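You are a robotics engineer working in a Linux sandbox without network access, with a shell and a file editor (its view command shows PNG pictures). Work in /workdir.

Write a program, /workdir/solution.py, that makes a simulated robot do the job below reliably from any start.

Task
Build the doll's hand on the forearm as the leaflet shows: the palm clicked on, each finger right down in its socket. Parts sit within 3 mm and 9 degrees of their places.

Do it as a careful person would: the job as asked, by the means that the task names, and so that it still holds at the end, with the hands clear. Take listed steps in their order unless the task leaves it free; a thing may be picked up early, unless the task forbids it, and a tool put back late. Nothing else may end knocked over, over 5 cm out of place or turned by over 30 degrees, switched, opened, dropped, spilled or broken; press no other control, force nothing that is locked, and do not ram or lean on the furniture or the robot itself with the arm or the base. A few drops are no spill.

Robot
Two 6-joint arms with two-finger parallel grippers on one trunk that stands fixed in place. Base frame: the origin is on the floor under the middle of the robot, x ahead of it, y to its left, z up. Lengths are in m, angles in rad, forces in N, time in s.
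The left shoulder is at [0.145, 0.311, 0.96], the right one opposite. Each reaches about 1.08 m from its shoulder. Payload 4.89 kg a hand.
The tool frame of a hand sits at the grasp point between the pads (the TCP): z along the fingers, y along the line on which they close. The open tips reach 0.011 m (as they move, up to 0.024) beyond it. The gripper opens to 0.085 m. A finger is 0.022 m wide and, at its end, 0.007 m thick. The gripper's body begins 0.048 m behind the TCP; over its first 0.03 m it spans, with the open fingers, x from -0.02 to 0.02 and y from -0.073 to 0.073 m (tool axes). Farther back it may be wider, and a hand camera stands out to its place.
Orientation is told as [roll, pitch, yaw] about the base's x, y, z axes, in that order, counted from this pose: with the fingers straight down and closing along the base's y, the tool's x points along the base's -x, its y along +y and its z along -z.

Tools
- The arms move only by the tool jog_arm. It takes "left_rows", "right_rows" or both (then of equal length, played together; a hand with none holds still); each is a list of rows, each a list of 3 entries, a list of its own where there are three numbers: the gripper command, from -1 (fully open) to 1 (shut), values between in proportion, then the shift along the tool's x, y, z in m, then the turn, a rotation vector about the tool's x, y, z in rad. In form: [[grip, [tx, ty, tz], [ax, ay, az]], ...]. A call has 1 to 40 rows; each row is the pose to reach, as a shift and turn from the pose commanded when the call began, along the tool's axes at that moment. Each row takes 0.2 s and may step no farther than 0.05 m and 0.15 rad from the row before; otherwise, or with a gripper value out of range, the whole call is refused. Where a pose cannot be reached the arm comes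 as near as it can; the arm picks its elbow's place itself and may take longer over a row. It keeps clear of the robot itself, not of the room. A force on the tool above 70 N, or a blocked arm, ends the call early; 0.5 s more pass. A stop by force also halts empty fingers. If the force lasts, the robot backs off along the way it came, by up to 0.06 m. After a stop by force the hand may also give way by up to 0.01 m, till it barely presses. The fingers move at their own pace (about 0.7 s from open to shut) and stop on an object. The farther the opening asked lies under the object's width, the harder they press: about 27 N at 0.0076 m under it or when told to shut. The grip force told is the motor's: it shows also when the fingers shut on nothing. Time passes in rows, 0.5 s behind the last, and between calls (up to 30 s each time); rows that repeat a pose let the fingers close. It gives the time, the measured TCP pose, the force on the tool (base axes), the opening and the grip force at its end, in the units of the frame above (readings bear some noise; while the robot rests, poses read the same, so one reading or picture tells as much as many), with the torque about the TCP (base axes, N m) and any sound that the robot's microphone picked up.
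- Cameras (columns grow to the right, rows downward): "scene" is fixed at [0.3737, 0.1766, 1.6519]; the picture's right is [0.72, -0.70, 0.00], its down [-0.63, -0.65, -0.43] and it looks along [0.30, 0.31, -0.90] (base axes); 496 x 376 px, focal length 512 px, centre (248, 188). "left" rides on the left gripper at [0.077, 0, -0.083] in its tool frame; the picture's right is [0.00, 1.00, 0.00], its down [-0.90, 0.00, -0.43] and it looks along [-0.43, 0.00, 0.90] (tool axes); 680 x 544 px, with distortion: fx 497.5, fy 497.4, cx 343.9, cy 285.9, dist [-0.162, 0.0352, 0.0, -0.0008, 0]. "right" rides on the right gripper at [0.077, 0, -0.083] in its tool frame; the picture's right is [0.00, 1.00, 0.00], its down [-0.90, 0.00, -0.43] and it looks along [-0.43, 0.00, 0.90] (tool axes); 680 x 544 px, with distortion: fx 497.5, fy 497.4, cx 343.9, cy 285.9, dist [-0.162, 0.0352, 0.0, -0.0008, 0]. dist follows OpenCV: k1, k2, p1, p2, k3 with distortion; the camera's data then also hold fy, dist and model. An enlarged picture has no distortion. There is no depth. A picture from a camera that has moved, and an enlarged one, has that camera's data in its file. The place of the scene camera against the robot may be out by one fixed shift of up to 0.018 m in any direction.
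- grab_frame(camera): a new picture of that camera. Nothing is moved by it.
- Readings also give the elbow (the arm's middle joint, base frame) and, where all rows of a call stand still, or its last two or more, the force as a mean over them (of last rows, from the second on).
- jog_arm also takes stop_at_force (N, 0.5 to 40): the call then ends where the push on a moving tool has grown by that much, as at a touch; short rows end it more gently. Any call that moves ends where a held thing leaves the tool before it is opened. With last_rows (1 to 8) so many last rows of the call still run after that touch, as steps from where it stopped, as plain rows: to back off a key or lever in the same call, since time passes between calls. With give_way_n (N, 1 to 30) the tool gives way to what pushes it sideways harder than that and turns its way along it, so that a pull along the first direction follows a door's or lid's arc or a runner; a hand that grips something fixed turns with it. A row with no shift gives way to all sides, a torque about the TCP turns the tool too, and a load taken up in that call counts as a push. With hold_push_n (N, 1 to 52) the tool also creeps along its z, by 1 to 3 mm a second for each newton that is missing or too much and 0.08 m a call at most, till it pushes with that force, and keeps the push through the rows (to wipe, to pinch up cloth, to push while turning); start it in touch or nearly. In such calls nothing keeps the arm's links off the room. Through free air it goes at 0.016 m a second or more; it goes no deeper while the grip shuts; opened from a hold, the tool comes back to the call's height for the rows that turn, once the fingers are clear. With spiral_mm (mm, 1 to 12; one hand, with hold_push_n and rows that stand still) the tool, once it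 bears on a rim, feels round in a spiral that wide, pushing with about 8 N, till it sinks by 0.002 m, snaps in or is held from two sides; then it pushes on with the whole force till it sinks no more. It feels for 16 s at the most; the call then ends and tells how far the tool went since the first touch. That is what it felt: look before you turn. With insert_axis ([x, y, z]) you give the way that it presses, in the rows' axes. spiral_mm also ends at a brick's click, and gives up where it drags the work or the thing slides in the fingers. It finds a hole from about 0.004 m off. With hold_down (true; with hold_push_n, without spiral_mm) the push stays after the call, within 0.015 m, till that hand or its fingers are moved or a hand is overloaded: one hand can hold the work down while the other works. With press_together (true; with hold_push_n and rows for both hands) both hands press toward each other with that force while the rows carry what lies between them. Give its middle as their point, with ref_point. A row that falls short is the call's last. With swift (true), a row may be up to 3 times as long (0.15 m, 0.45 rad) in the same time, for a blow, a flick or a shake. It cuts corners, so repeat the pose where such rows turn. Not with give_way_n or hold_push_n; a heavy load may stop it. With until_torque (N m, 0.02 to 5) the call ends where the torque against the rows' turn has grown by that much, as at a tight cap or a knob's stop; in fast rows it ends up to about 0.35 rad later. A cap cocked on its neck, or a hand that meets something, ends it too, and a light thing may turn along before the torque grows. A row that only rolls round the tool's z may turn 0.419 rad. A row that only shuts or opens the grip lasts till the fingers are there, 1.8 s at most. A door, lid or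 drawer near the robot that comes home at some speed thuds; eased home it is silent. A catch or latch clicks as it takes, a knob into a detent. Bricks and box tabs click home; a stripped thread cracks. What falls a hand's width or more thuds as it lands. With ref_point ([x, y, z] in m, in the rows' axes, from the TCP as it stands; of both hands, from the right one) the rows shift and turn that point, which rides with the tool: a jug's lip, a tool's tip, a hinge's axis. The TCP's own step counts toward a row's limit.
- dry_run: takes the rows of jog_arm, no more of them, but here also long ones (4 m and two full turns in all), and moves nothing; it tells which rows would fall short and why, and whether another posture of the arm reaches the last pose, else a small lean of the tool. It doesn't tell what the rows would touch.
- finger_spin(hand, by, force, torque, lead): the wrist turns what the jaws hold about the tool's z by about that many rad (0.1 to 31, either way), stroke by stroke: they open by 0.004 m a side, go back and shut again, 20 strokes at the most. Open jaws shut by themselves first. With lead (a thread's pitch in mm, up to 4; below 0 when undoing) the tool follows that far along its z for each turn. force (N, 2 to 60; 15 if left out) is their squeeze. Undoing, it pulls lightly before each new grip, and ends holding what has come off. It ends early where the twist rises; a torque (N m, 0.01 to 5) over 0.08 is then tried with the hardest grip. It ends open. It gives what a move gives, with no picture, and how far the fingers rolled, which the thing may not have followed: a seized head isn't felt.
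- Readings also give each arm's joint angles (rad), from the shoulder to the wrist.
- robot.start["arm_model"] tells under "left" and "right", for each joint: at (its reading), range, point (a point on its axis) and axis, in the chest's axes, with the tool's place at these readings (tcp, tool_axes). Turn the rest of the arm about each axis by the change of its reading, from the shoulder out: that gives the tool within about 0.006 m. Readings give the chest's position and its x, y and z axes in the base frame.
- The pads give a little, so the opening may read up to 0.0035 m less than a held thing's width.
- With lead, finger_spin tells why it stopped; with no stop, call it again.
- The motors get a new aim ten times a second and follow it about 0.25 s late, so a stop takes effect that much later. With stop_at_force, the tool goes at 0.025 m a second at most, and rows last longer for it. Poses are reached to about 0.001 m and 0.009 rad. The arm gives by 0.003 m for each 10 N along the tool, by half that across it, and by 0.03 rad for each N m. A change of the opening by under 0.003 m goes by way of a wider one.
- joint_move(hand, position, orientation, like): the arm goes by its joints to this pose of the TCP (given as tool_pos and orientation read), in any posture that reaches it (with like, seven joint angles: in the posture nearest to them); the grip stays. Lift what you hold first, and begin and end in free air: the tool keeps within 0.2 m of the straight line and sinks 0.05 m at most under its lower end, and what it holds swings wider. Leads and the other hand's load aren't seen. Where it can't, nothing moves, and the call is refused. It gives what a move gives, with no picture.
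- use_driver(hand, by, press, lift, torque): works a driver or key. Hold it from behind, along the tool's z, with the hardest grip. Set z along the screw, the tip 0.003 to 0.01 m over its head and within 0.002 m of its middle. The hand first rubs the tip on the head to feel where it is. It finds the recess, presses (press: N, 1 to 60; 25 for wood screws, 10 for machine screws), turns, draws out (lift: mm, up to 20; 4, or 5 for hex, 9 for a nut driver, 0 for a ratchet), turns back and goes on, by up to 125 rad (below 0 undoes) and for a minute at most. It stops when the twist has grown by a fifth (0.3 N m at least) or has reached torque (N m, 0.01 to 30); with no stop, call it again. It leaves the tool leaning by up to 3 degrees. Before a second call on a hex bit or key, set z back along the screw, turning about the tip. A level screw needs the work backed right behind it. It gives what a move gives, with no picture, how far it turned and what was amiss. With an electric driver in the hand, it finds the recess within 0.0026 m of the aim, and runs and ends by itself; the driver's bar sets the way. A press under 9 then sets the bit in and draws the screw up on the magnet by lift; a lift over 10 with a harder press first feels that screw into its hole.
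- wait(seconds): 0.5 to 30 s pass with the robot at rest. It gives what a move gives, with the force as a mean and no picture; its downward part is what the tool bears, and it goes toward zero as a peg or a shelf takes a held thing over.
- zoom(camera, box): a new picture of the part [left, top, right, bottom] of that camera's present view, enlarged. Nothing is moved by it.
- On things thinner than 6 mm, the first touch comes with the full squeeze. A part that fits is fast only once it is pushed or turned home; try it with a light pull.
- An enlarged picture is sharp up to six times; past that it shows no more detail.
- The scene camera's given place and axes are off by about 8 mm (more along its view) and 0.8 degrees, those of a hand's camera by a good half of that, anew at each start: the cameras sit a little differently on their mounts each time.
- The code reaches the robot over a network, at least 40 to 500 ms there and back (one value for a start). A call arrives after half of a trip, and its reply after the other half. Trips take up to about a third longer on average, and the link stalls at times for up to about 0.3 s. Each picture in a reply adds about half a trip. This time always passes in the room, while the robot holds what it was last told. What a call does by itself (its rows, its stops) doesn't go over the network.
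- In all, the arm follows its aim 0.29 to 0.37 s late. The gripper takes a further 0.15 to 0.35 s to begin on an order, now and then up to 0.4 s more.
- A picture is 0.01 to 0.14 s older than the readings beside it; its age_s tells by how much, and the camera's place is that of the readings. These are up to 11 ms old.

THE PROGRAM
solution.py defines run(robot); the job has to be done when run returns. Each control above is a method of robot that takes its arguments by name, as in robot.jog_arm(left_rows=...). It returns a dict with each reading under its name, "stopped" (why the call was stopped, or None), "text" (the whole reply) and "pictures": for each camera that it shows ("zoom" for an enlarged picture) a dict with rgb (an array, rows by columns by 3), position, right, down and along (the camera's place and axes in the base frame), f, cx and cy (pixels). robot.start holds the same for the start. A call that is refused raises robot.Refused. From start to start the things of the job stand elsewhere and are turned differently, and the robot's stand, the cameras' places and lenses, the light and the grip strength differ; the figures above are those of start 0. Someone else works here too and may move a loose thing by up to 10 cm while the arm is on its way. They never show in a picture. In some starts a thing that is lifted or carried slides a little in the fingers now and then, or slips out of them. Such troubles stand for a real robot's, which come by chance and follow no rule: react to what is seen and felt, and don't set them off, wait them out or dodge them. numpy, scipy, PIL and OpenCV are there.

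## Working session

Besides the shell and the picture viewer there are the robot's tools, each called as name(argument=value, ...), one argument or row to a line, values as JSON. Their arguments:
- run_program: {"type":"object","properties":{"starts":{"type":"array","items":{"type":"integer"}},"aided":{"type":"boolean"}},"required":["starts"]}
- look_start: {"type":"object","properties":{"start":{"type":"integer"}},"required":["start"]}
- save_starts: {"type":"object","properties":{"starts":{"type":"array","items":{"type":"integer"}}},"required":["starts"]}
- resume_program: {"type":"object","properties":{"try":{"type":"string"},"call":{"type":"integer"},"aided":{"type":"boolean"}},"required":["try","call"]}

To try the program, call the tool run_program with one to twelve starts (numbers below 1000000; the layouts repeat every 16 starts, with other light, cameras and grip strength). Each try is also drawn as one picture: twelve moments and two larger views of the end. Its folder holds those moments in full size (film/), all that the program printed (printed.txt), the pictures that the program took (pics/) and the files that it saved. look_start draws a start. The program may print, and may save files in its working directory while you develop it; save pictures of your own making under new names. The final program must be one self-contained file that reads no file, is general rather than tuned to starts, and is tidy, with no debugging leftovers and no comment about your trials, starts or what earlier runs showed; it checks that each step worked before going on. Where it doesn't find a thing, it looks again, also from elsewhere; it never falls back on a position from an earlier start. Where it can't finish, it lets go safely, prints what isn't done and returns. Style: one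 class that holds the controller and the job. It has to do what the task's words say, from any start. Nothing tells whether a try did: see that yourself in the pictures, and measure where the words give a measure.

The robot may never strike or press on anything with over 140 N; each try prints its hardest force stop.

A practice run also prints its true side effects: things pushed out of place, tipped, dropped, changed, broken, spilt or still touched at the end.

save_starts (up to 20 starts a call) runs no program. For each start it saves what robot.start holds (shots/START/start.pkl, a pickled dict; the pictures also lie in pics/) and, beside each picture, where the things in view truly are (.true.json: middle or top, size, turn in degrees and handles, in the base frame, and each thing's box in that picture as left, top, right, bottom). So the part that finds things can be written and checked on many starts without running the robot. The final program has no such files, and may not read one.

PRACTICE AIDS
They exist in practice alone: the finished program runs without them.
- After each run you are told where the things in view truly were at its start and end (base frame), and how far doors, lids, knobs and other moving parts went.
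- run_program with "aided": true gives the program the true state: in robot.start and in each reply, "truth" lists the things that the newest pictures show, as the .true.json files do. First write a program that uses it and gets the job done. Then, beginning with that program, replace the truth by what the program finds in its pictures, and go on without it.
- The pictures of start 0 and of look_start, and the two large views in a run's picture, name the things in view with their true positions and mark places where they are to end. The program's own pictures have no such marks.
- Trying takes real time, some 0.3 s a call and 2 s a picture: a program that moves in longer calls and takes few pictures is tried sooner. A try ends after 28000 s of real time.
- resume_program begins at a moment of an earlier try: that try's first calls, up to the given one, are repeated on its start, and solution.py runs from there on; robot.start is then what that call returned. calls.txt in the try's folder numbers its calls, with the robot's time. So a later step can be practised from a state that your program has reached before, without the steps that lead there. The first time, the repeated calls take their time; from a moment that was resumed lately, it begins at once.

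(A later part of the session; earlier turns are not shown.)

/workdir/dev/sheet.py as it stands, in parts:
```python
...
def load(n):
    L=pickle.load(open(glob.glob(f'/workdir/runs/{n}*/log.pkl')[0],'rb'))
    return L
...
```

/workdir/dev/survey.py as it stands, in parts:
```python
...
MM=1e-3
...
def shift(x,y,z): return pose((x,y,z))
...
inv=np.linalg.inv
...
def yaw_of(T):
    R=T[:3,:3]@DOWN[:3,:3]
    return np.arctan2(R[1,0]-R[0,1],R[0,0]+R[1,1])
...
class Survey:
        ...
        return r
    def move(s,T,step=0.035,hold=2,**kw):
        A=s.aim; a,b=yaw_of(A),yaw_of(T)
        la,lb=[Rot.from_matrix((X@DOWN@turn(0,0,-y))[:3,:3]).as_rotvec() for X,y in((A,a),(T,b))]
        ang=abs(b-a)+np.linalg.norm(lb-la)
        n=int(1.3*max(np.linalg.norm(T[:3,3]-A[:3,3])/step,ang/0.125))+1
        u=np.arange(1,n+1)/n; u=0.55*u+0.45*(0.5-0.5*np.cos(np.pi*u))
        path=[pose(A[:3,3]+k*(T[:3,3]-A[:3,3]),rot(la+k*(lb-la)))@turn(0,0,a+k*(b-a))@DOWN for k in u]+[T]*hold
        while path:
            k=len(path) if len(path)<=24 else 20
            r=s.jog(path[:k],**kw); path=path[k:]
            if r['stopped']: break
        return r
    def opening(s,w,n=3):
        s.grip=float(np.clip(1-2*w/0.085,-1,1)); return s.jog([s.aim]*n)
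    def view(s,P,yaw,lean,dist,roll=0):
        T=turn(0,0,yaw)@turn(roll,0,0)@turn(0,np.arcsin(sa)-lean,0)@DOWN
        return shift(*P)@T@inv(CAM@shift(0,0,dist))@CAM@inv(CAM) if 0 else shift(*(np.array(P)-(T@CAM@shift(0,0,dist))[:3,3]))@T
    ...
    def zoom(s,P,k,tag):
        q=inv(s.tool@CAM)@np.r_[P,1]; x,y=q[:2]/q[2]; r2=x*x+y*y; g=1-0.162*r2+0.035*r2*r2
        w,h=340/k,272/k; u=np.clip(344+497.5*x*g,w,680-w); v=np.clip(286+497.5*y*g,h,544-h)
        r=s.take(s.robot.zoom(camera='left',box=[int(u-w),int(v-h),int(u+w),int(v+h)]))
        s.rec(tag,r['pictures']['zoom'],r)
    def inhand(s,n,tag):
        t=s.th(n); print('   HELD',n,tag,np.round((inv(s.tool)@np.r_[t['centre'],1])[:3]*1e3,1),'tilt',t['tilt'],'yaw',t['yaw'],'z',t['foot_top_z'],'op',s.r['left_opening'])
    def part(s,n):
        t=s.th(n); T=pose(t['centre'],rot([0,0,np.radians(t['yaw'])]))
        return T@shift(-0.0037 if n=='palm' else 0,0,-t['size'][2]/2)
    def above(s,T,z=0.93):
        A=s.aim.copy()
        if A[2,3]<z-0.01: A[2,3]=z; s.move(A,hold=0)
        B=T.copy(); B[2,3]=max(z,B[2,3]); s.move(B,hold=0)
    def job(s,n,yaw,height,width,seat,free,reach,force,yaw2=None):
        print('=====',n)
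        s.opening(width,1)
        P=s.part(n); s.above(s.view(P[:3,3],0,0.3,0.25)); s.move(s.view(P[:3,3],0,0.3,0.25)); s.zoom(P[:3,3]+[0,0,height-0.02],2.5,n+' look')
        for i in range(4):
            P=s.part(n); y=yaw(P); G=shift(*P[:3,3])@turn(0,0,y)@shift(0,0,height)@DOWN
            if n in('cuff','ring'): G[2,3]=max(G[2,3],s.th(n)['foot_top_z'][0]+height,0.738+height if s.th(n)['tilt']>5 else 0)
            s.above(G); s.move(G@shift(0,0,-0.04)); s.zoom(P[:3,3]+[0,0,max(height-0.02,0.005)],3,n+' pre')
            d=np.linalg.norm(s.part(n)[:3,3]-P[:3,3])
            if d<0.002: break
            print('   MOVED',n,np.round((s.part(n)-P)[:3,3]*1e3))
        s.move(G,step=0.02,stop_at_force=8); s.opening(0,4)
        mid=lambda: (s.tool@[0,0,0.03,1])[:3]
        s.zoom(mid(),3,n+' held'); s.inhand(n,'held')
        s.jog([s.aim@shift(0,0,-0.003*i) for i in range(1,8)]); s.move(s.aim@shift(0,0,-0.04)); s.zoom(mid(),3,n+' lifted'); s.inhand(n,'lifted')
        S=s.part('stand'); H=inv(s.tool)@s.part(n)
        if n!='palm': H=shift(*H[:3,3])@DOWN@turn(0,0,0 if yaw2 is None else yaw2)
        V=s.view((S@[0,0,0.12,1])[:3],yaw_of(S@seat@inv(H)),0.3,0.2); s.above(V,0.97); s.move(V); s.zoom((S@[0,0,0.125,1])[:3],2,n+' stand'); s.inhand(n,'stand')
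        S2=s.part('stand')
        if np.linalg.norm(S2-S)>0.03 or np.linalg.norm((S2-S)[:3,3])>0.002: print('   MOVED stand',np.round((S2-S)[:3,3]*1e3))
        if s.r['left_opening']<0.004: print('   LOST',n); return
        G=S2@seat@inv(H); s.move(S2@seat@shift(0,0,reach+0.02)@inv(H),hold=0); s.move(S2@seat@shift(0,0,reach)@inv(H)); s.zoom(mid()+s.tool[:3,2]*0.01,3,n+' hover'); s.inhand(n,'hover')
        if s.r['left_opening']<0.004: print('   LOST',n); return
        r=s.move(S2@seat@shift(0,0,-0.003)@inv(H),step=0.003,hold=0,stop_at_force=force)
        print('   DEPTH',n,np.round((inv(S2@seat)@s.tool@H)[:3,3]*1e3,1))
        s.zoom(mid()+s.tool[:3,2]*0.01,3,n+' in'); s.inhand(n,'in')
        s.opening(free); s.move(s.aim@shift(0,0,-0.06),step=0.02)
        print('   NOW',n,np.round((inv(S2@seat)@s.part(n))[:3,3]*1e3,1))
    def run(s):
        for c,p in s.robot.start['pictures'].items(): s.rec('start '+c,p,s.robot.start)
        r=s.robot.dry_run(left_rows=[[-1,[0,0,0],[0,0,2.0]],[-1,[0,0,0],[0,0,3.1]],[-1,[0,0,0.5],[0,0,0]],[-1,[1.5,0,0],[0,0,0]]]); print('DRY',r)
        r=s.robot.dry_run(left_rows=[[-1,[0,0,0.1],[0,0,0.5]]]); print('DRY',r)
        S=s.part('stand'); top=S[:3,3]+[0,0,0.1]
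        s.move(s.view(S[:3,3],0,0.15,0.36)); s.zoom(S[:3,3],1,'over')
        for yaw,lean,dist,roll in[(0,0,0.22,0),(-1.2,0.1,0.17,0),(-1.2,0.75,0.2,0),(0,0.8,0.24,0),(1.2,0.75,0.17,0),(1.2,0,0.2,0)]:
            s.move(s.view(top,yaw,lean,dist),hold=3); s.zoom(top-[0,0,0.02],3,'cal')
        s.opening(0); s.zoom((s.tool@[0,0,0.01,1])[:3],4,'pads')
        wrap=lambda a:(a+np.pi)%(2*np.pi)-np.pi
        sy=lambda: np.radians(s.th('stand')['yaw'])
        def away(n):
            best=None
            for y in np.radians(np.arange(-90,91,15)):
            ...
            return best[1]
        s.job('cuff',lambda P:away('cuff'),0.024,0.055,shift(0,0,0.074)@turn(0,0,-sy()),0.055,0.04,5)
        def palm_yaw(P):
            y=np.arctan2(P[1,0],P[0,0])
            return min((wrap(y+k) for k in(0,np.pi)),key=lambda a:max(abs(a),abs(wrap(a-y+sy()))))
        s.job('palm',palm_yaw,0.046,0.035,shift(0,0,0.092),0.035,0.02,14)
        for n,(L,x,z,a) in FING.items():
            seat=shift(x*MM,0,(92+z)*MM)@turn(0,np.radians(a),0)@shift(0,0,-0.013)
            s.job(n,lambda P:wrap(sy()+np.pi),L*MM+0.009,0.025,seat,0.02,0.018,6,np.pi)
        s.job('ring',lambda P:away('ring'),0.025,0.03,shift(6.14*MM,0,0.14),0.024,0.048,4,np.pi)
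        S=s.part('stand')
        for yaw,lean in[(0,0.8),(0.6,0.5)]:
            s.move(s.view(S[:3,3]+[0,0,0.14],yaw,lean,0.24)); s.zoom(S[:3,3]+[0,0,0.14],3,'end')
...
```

View /workdir/v/a.png

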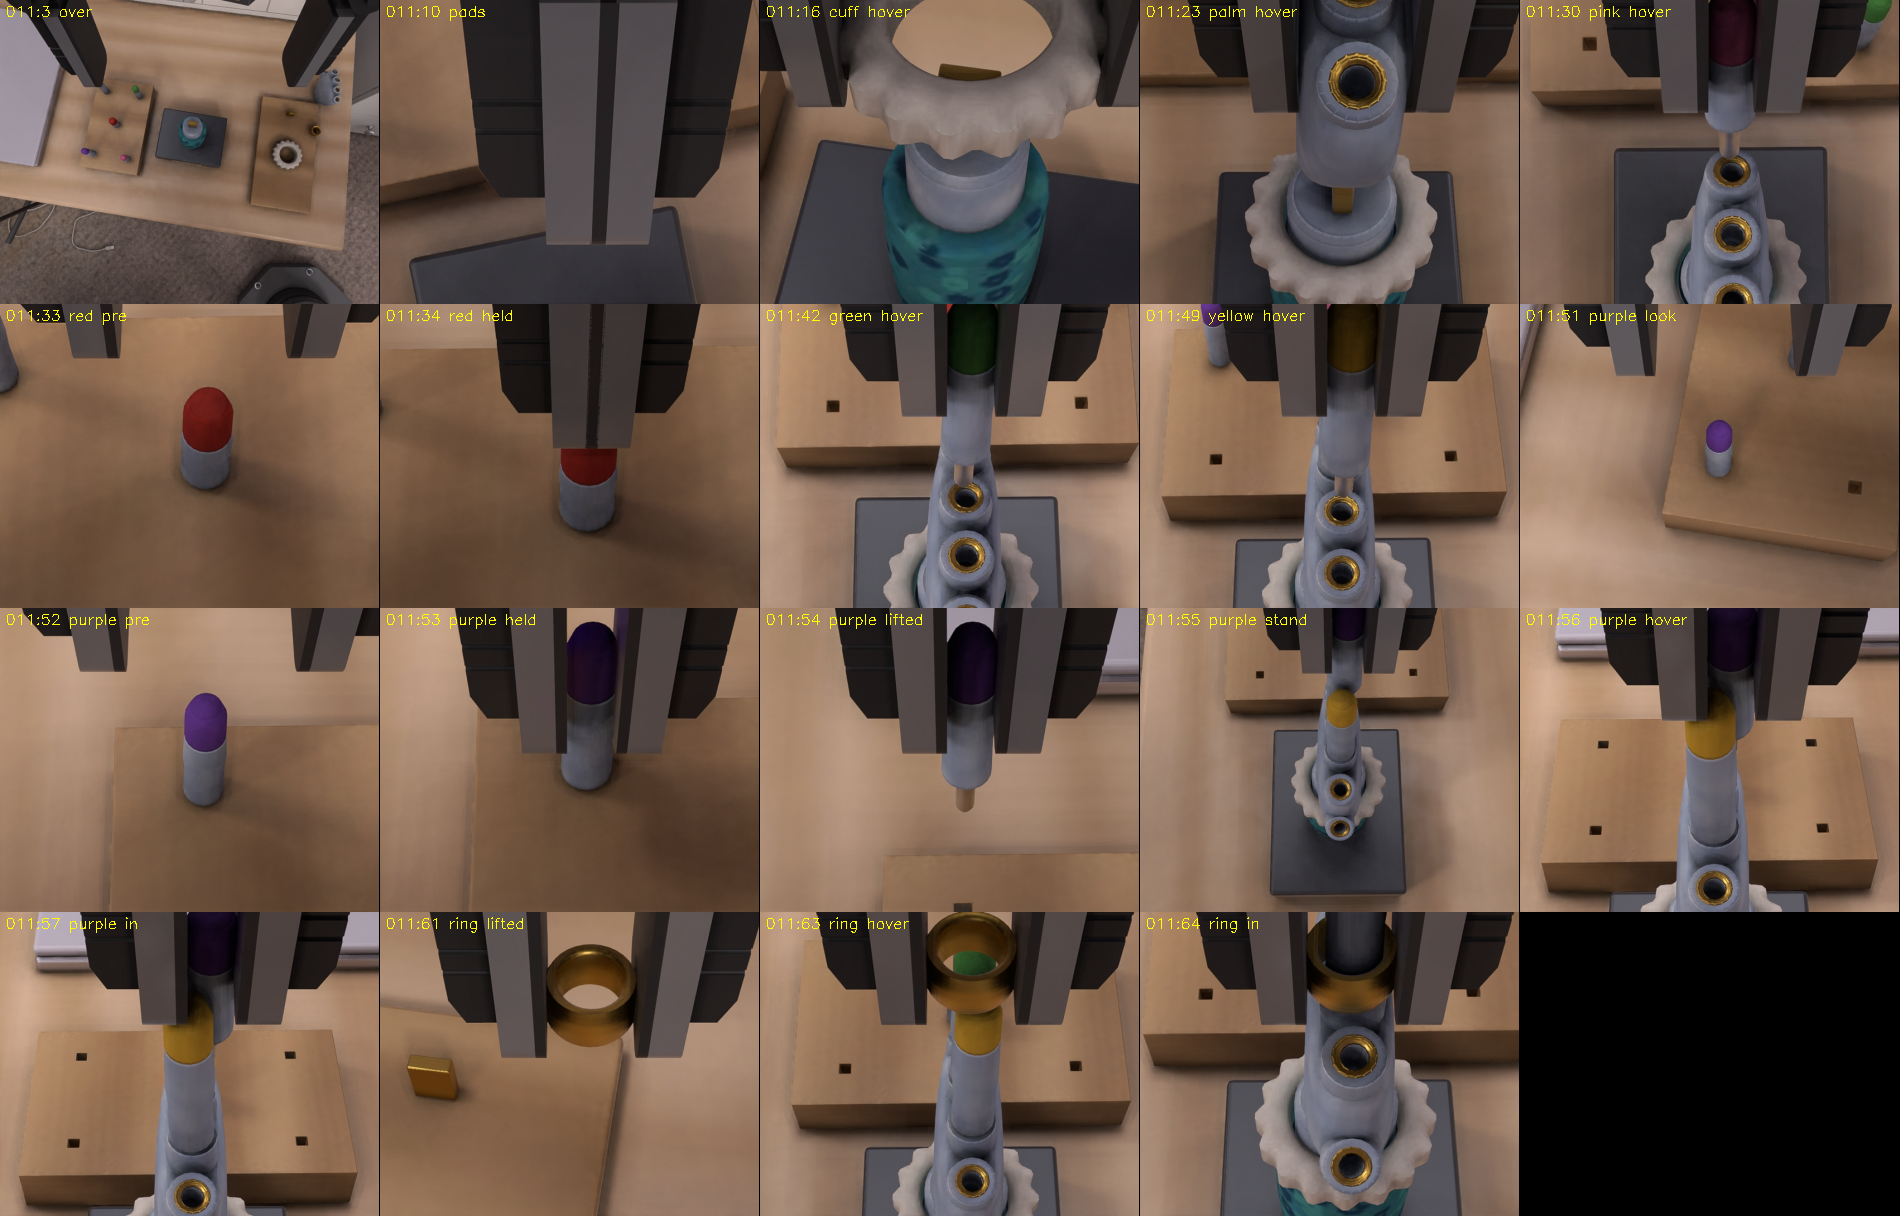

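```bash
cd /workdir && python3 - <<'E'
s=open('dev/survey.py').read()
s=s.replace("s.job(n,lambda P:wrap(sy()+np.pi),L*MM+0.009","s.job(n,lambda P:sy() if sy()>-2.6 else sy()+np.pi/2,L*MM+0.009")
s=s.replace("P=s.part(n); s.above(s.view(P[:3,3],0,0.3,0.25)); s.move(s.view(P[:3,3],0,0.3,0.25)); s.zoom(P[:3,3]+[0,0,height-0.02],2.5,n+' look')",
"P=s.part(n)\n        if n in('cuff','palm','ring','pink'): s.move(s.view(P[:3,3],0,0.2,0.32)); s.zoom(P[:3,3]+[0,0,height-0.02],2.5,n+' look')")
s=s.replace("V=s.view((S@[0,0,0.12,1])[:3],yaw_of(S@seat@inv(H)),0.3,0.2); s.above(V,0.97); s.move(V); s.zoom((S@[0,0,0.125,1])[:3],2,n+' stand')",
"V=s.view((S@[0,0,0.12,1])[:3],yaw_of(S@seat@inv(H)),0.3,0.25); s.above(V,0.985); s.move(V); s.zoom((S@[0,0,0.135,1])[:3],2.5,n+' stand')")
s=s.replace("s.move(S2@seat@shift(0,0,reach+0.02)@inv(H),hold=0);","s.move(S2@seat@shift(0,0,0.07)@inv(H),hold=0);")
s=s.replace("s.zoom(mid()+s.tool[:3,2]*0.01,3,n+' in'); s.inhand(n,'in')","")
s=s.replace("s.opening(free); s.move(s.aim@shift(0,0,-0.06),step=0.02)","s.opening(free); s.move(s.aim@shift(0,0,-0.07),step=0.02); s.zoom((S2@[0,0,0.135,1])[:3],2.5,n+' free')")
s=s.replace("""        r=s.robot.dry_run(left_rows=[[-1,[0,0,0],[0,0,2.0]],[-1,[0,0,0],[0,0,3.1]],[-1,[0,0,0.5],[0,0,0]],[-1,[1.5,0,0],[0,0,0]]]); print('DRY',r)
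        r=s.robot.dry_run(left_rows=[[-1,[0,0,0.1],[0,0,0.5]]]); print('DRY',r)
""","")
s=s.replace("s.move(s.view(S[:3,3],0,0.15,0.36))","s.move(s.view(S[:3,3],0,0.15,0.40))")
s=s.replace("def above(s,T,z=0.93)","def above(s,T,z=0.95)")
s=s.replace("def move(s,T,step=0.035","def move(s,T,step=0.045")
open('dev/survey.py','w').write(s)
E
cp dev/survey.py solution.py
```

```text
(no output)
```

run_program(
  starts=[16,22,23,27,31,37],
  aided=true,
)

```text
start 16: the program ran to its end; ended at 379 s after 206 calls; force stops 0; side effects: none; picture: runs/012_start16/film.png
truly, at the start (base frame, m): forearm stand middle [0.681, 0.385, 0.783], turned -113.0 degrees; lace cuff middle [0.563, 0.218, 0.74], turned -9.0 degrees; purple-tipped finger middle [0.638, 0.519, 0.761], turned -98.0 degrees; pink-tipped finger middle [0.632, 0.471, 0.758], turned -98.0 degrees; red-tipped thumb middle [0.68, 0.489, 0.757], turned -98.0 degrees; yellow-tipped finger middle [0.728, 0.506, 0.764], turned -98.0 degrees; green-tipped finger middle [0.721, 0.458, 0.762], turned -98.0 degrees; gold ring middle [0.79, 0.181, 0.734], turned 141.0 degrees; doll palm middle [0.6, 0.283, 0.762], turned -69.0 degrees; small parts board middle [0.643, 0.252, 0.74], turned -99.0 degrees; finger rack middle [0.68, 0.489, 0.74], turned -98.0 degrees
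truly, at the end (base frame, m): forearm stand middle [0.681, 0.385, 0.783], turned -113.0 degrees; lace cuff middle [0.682, 0.385, 0.809], turned -39.0 degrees; purple-tipped finger middle [0.673, 0.366, 0.878], turned 83.0 degrees; pink-tipped finger middle [0.69, 0.406, 0.871], turned 83.0 degrees; red-tipped thumb middle [0.664, 0.346, 0.852], turned 102.0 degrees; yellow-tipped finger middle [0.678, 0.379, 0.885], turned 83.0 degrees; green-tipped finger middle [0.685, 0.393, 0.879], turned 83.0 degrees; gold ring middle [0.678, 0.379, 0.874], turned -152.0 degrees; doll palm middle [0.679, 0.381, 0.846], turned -113.0 degrees; finger rack middle [0.681, 0.488, 0.74], turned -98.0 degrees; small parts board middle [0.644, 0.252, 0.74], turned -99.0 degrees; hand leaflet middle [0.974, 0.375, 0.863], turned -102.0 degrees

start 22: the program ran to its end; ended at 373 s after 200 calls; force stops 0; side effects: none; picture: runs/012_start22/film.png
truly, at the start (base frame, m): forearm stand middle [0.656, 0.37, 0.783], turned -78.0 degrees; lace cuff middle [0.604, 0.211, 0.741], turned 114.0 degrees; purple-tipped finger middle [0.647, 0.523, 0.761], turned -107.0 degrees; pink-tipped finger middle [0.633, 0.477, 0.758], turned -107.0 degrees; red-tipped thumb middle [0.683, 0.486, 0.757], turned -107.0 degrees; yellow-tipped finger middle [0.733, 0.496, 0.764], turned -107.0 degrees; green-tipped finger middle [0.719, 0.45, 0.762], turned -107.0 degrees; gold ring middle [0.659, 0.193, 0.734], turned 120.0 degrees; doll palm middle [0.698, 0.24, 0.762], turned -99.0 degrees; finger rack middle [0.683, 0.486, 0.74], turned -107.0 degrees; small parts board middle [0.643, 0.252, 0.74], turned -99.0 degrees; closed laptop middle [0.762, 0.746, 0.738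], turned -9.0 degrees
truly, at the end (base frame, m): forearm stand middle [0.656, 0.37, 0.783], turned -78.0 degrees; lace cuff middle [0.655, 0.37, 0.809], turned 129.0 degrees; purple-tipped finger middle [0.661, 0.35, 0.878], turned 73.0 degrees; pink-tipped finger middle [0.635, 0.392, 0.76], turned -67.0 degrees; red-tipped thumb middle [0.694, 0.291, 0.737], turned -143.0 degrees; yellow-tipped finger middle [0.657, 0.364, 0.885], turned 73.0 degrees; green-tipped finger middle [0.628, 0.458, 0.754], turned -6.0 degrees; gold ring middle [0.659, 0.193, 0.734], turned 121.0 degrees; doll palm middle [0.657, 0.366, 0.846], turned -78.0 degrees; small parts board middle [0.645, 0.248, 0.74], turned -101.0 degrees; finger rack middle [0.684, 0.487, 0.74], turned -107.0 degrees; hand leaflet middle [0.945, 0.372, 0.863], turned -115.0 degrees

start 23: the program ran to its end; ended at 351 s after 199 calls; force stops 0; side effects: none; picture: runs/012_start23/film.png
truly, at the start (base frame, m): forearm stand middle [0.598, 0.381, 0.783], turned -98.0 degrees; lace cuff middle [0.757, 0.202, 0.735], turned 60.0 degrees; purple-tipped finger middle [0.608, 0.561, 0.761], turned -97.0 degrees; pink-tipped finger middle [0.603, 0.513, 0.758], turned -97.0 degrees; red-tipped thumb middle [0.65, 0.531, 0.757], turned -97.0 degrees; yellow-tipped finger middle [0.698, 0.55, 0.764], turned -97.0 degrees; green-tipped finger middle [0.692, 0.502, 0.762], turned -97.0 degrees; gold ring middle [0.527, 0.329, 0.738], turned 14.0 degrees; doll palm middle [0.663, 0.275, 0.762], turned -99.0 degrees; small parts board middle [0.608, 0.288, 0.74], turned -99.0 degrees; finger rack middle [0.65, 0.531, 0.74], turned -97.0 degrees
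truly, at the end (base frame, m): forearm stand middle [0.598, 0.381, 0.783], turned -98.0 degrees; lace cuff middle [0.598, 0.381, 0.809], turned 59.0 degrees; purple-tipped finger middle [0.595, 0.36, 0.878], turned 83.0 degrees; pink-tipped finger middle [0.602, 0.404, 0.872], turned 84.0 degrees; red-tipped thumb middle [0.594, 0.348, 0.852], turned 85.0 degrees; yellow-tipped finger middle [0.597, 0.376, 0.885], turned 83.0 degrees; green-tipped finger middle [0.599, 0.39, 0.879], turned 83.0 degrees; gold ring middle [0.525, 0.334, 0.734], turned -9.0 degrees; doll palm middle [0.598, 0.377, 0.846], turned -98.0 degrees; small parts board middle [0.609, 0.287, 0.74], turned -99.0 degrees; finger rack middle [0.65, 0.531, 0.74], turned -97.0 degrees; hand leaflet middle [0.943, 0.405, 0.863], turned -98.0 degrees

start 27: the program ran to its end; ended at 285 s after 171 calls; force stops 0; side effects: none; picture: runs/012_start27/film.png
truly, at the start (base frame, m): forearm stand middle [0.825, 0.206, 0.783], turned -162.0 degrees; lace cuff middle [0.717, 0.071, 0.74], turned -175.0 degrees; purple-tipped finger middle [0.934, 0.316, 0.761], turned -146.0 degrees; pink-tipped finger middle [0.894, 0.289, 0.758], turned -146.0 degrees; red-tipped thumb middle [0.939, 0.265, 0.757], turned -146.0 degrees; yellow-tipped finger middle [0.984, 0.242, 0.764], turned -146.0 degrees; green-tipped finger middle [0.945, 0.215, 0.762], turned -146.0 degrees; gold ring middle [0.66, 0.122, 0.734], turned -22.0 degrees; doll palm middle [0.787, -0.021, 0.754], turned 49.0 degrees; small parts board middle [0.753, 0.112, 0.74], turned -133.0 degrees
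truly, at the end (base frame, m): forearm stand middle [0.825, 0.206, 0.783], turned -162.0 degrees; lace cuff middle [0.72, 0.058, 0.735], turned -176.0 degrees; purple-tipped finger middle [0.802, 0.185, 0.76], turned 60.0 degrees; pink-tipped finger middle [0.853, 0.216, 0.76], turned -108.0 degrees; red-tipped thumb middle [0.744, 0.186, 0.74], turned -85.0 degrees; yellow-tipped finger middle [0.985, 0.24, 0.764], turned -146.0 degrees; green-tipped finger middle [0.876, 0.224, 0.751], turned -62.0 degrees; gold ring middle [0.66, 0.122, 0.734], turned -22.0 degrees; doll palm middle [0.823, -0.045, 0.738], turned -163.0 degrees; small parts board middle [0.753, 0.111, 0.74], turned -133.0 degrees; finger rack middle [0.94, 0.264, 0.74], turned -146.0 degrees; hand leaflet middle [1.087, -0.022, 0.863], turned -151.0 degrees

start 31: the program ran to its end; ended at 359 s after 183 calls; force stops 0; side effects: none; picture: runs/012_start31/film.png
truly, at the start (base frame, m): forearm stand middle [0.844, 0.199, 0.783], turned -175.0 degrees; lace cuff middle [0.69, 0.07, 0.735], turned 127.0 degrees; purple-tipped finger middle [0.922, 0.316, 0.761], turned -144.0 degrees; pink-tipped finger middle [0.883, 0.288, 0.758], turned -144.0 degrees; red-tipped thumb middle [0.929, 0.266, 0.757], turned -144.0 degrees; yellow-tipped finger middle [0.975, 0.243, 0.764], turned -144.0 degrees; green-tipped finger middle [0.936, 0.215, 0.762], turned -144.0 degrees; gold ring middle [0.709, 0.184, 0.742], turned 140.0 degrees; doll palm middle [0.752, 0.052, 0.762], turned -73.0 degrees
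truly, at the end (base frame, m): forearm stand middle [0.788, 0.235, 0.783], turned -175.0 degrees; lace cuff middle [0.69, 0.068, 0.735], turned 127.0 degrees; purple-tipped finger middle [0.768, 0.233, 0.878], turned -54.0 degrees; pink-tipped finger middle [0.811, 0.237, 0.872], turned -55.0 degrees; red-tipped thumb middle [0.755, 0.232, 0.852], turned -61.0 degrees; yellow-tipped finger middle [0.975, 0.244, 0.764], turned -144.0 degrees; green-tipped finger middle [0.797, 0.236, 0.88], turned -54.0 degrees; gold ring middle [0.781, 0.235, 0.873], turned 129.0 degrees; doll palm middle [0.784, 0.234, 0.846], turned -175.0 degrees; small parts board middle [0.735, 0.113, 0.74], turned -144.0 degrees; finger rack middle [0.929, 0.266, 0.74], turned -144.0 degrees; hand leaflet middle [1.062, -0.009, 0.863], turned -153.0 degrees

start 37: the program ran to its end; ended at 353 s after 206 calls; force stops 0; side effects: none; picture: runs/012_start37/film.png
truly, at the start (base frame, m): forearm stand middle [0.634, 0.415, 0.783], turned -107.0 degrees; lace cuff middle [0.585, 0.293, 0.743], turned 162.0 degrees; purple-tipped finger middle [0.605, 0.557, 0.761], turned -99.0 degrees; pink-tipped finger middle [0.598, 0.51, 0.758], turned -99.0 degrees; red-tipped thumb middle [0.646, 0.527, 0.757], turned -99.0 degrees; yellow-tipped finger middle [0.694, 0.543, 0.764], turned -99.0 degrees; green-tipped finger middle [0.687, 0.496, 0.762], turned -99.0 degrees; gold ring middle [0.683, 0.212, 0.734], turned -165.0 degrees; doll palm middle [0.737, 0.245, 0.754], turned 155.0 degrees; small parts board middle [0.607, 0.296, 0.74], turned -86.0 degrees; finger rack middle [0.646, 0.527, 0.74], turned -99.0 degrees
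truly, at the end (base frame, m): forearm stand middle [0.634, 0.415, 0.783], turned -107.0 degrees; lace cuff middle [0.635, 0.415, 0.809], turned 167.0 degrees; purple-tipped finger middle [0.628, 0.395, 0.878], turned 88.0 degrees; pink-tipped finger middle [0.641, 0.437, 0.872], turned 106.0 degrees; red-tipped thumb middle [0.624, 0.383, 0.852], turned 95.0 degrees; yellow-tipped finger middle [0.632, 0.409, 0.885], turned 87.0 degrees; green-tipped finger middle [0.636, 0.423, 0.88], turned 85.0 degrees; gold ring middle [0.632, 0.408, 0.874], turned -93.0 degrees; doll palm middle [0.633, 0.411, 0.846], turned -107.0 degrees; small parts board middle [0.607, 0.296, 0.74], turned -86.0 degrees; finger rack middle [0.645, 0.527, 0.74], turned -98.0 degrees; hand leaflet middle [0.966, 0.406, 0.863], turned -96.0 degrees
```

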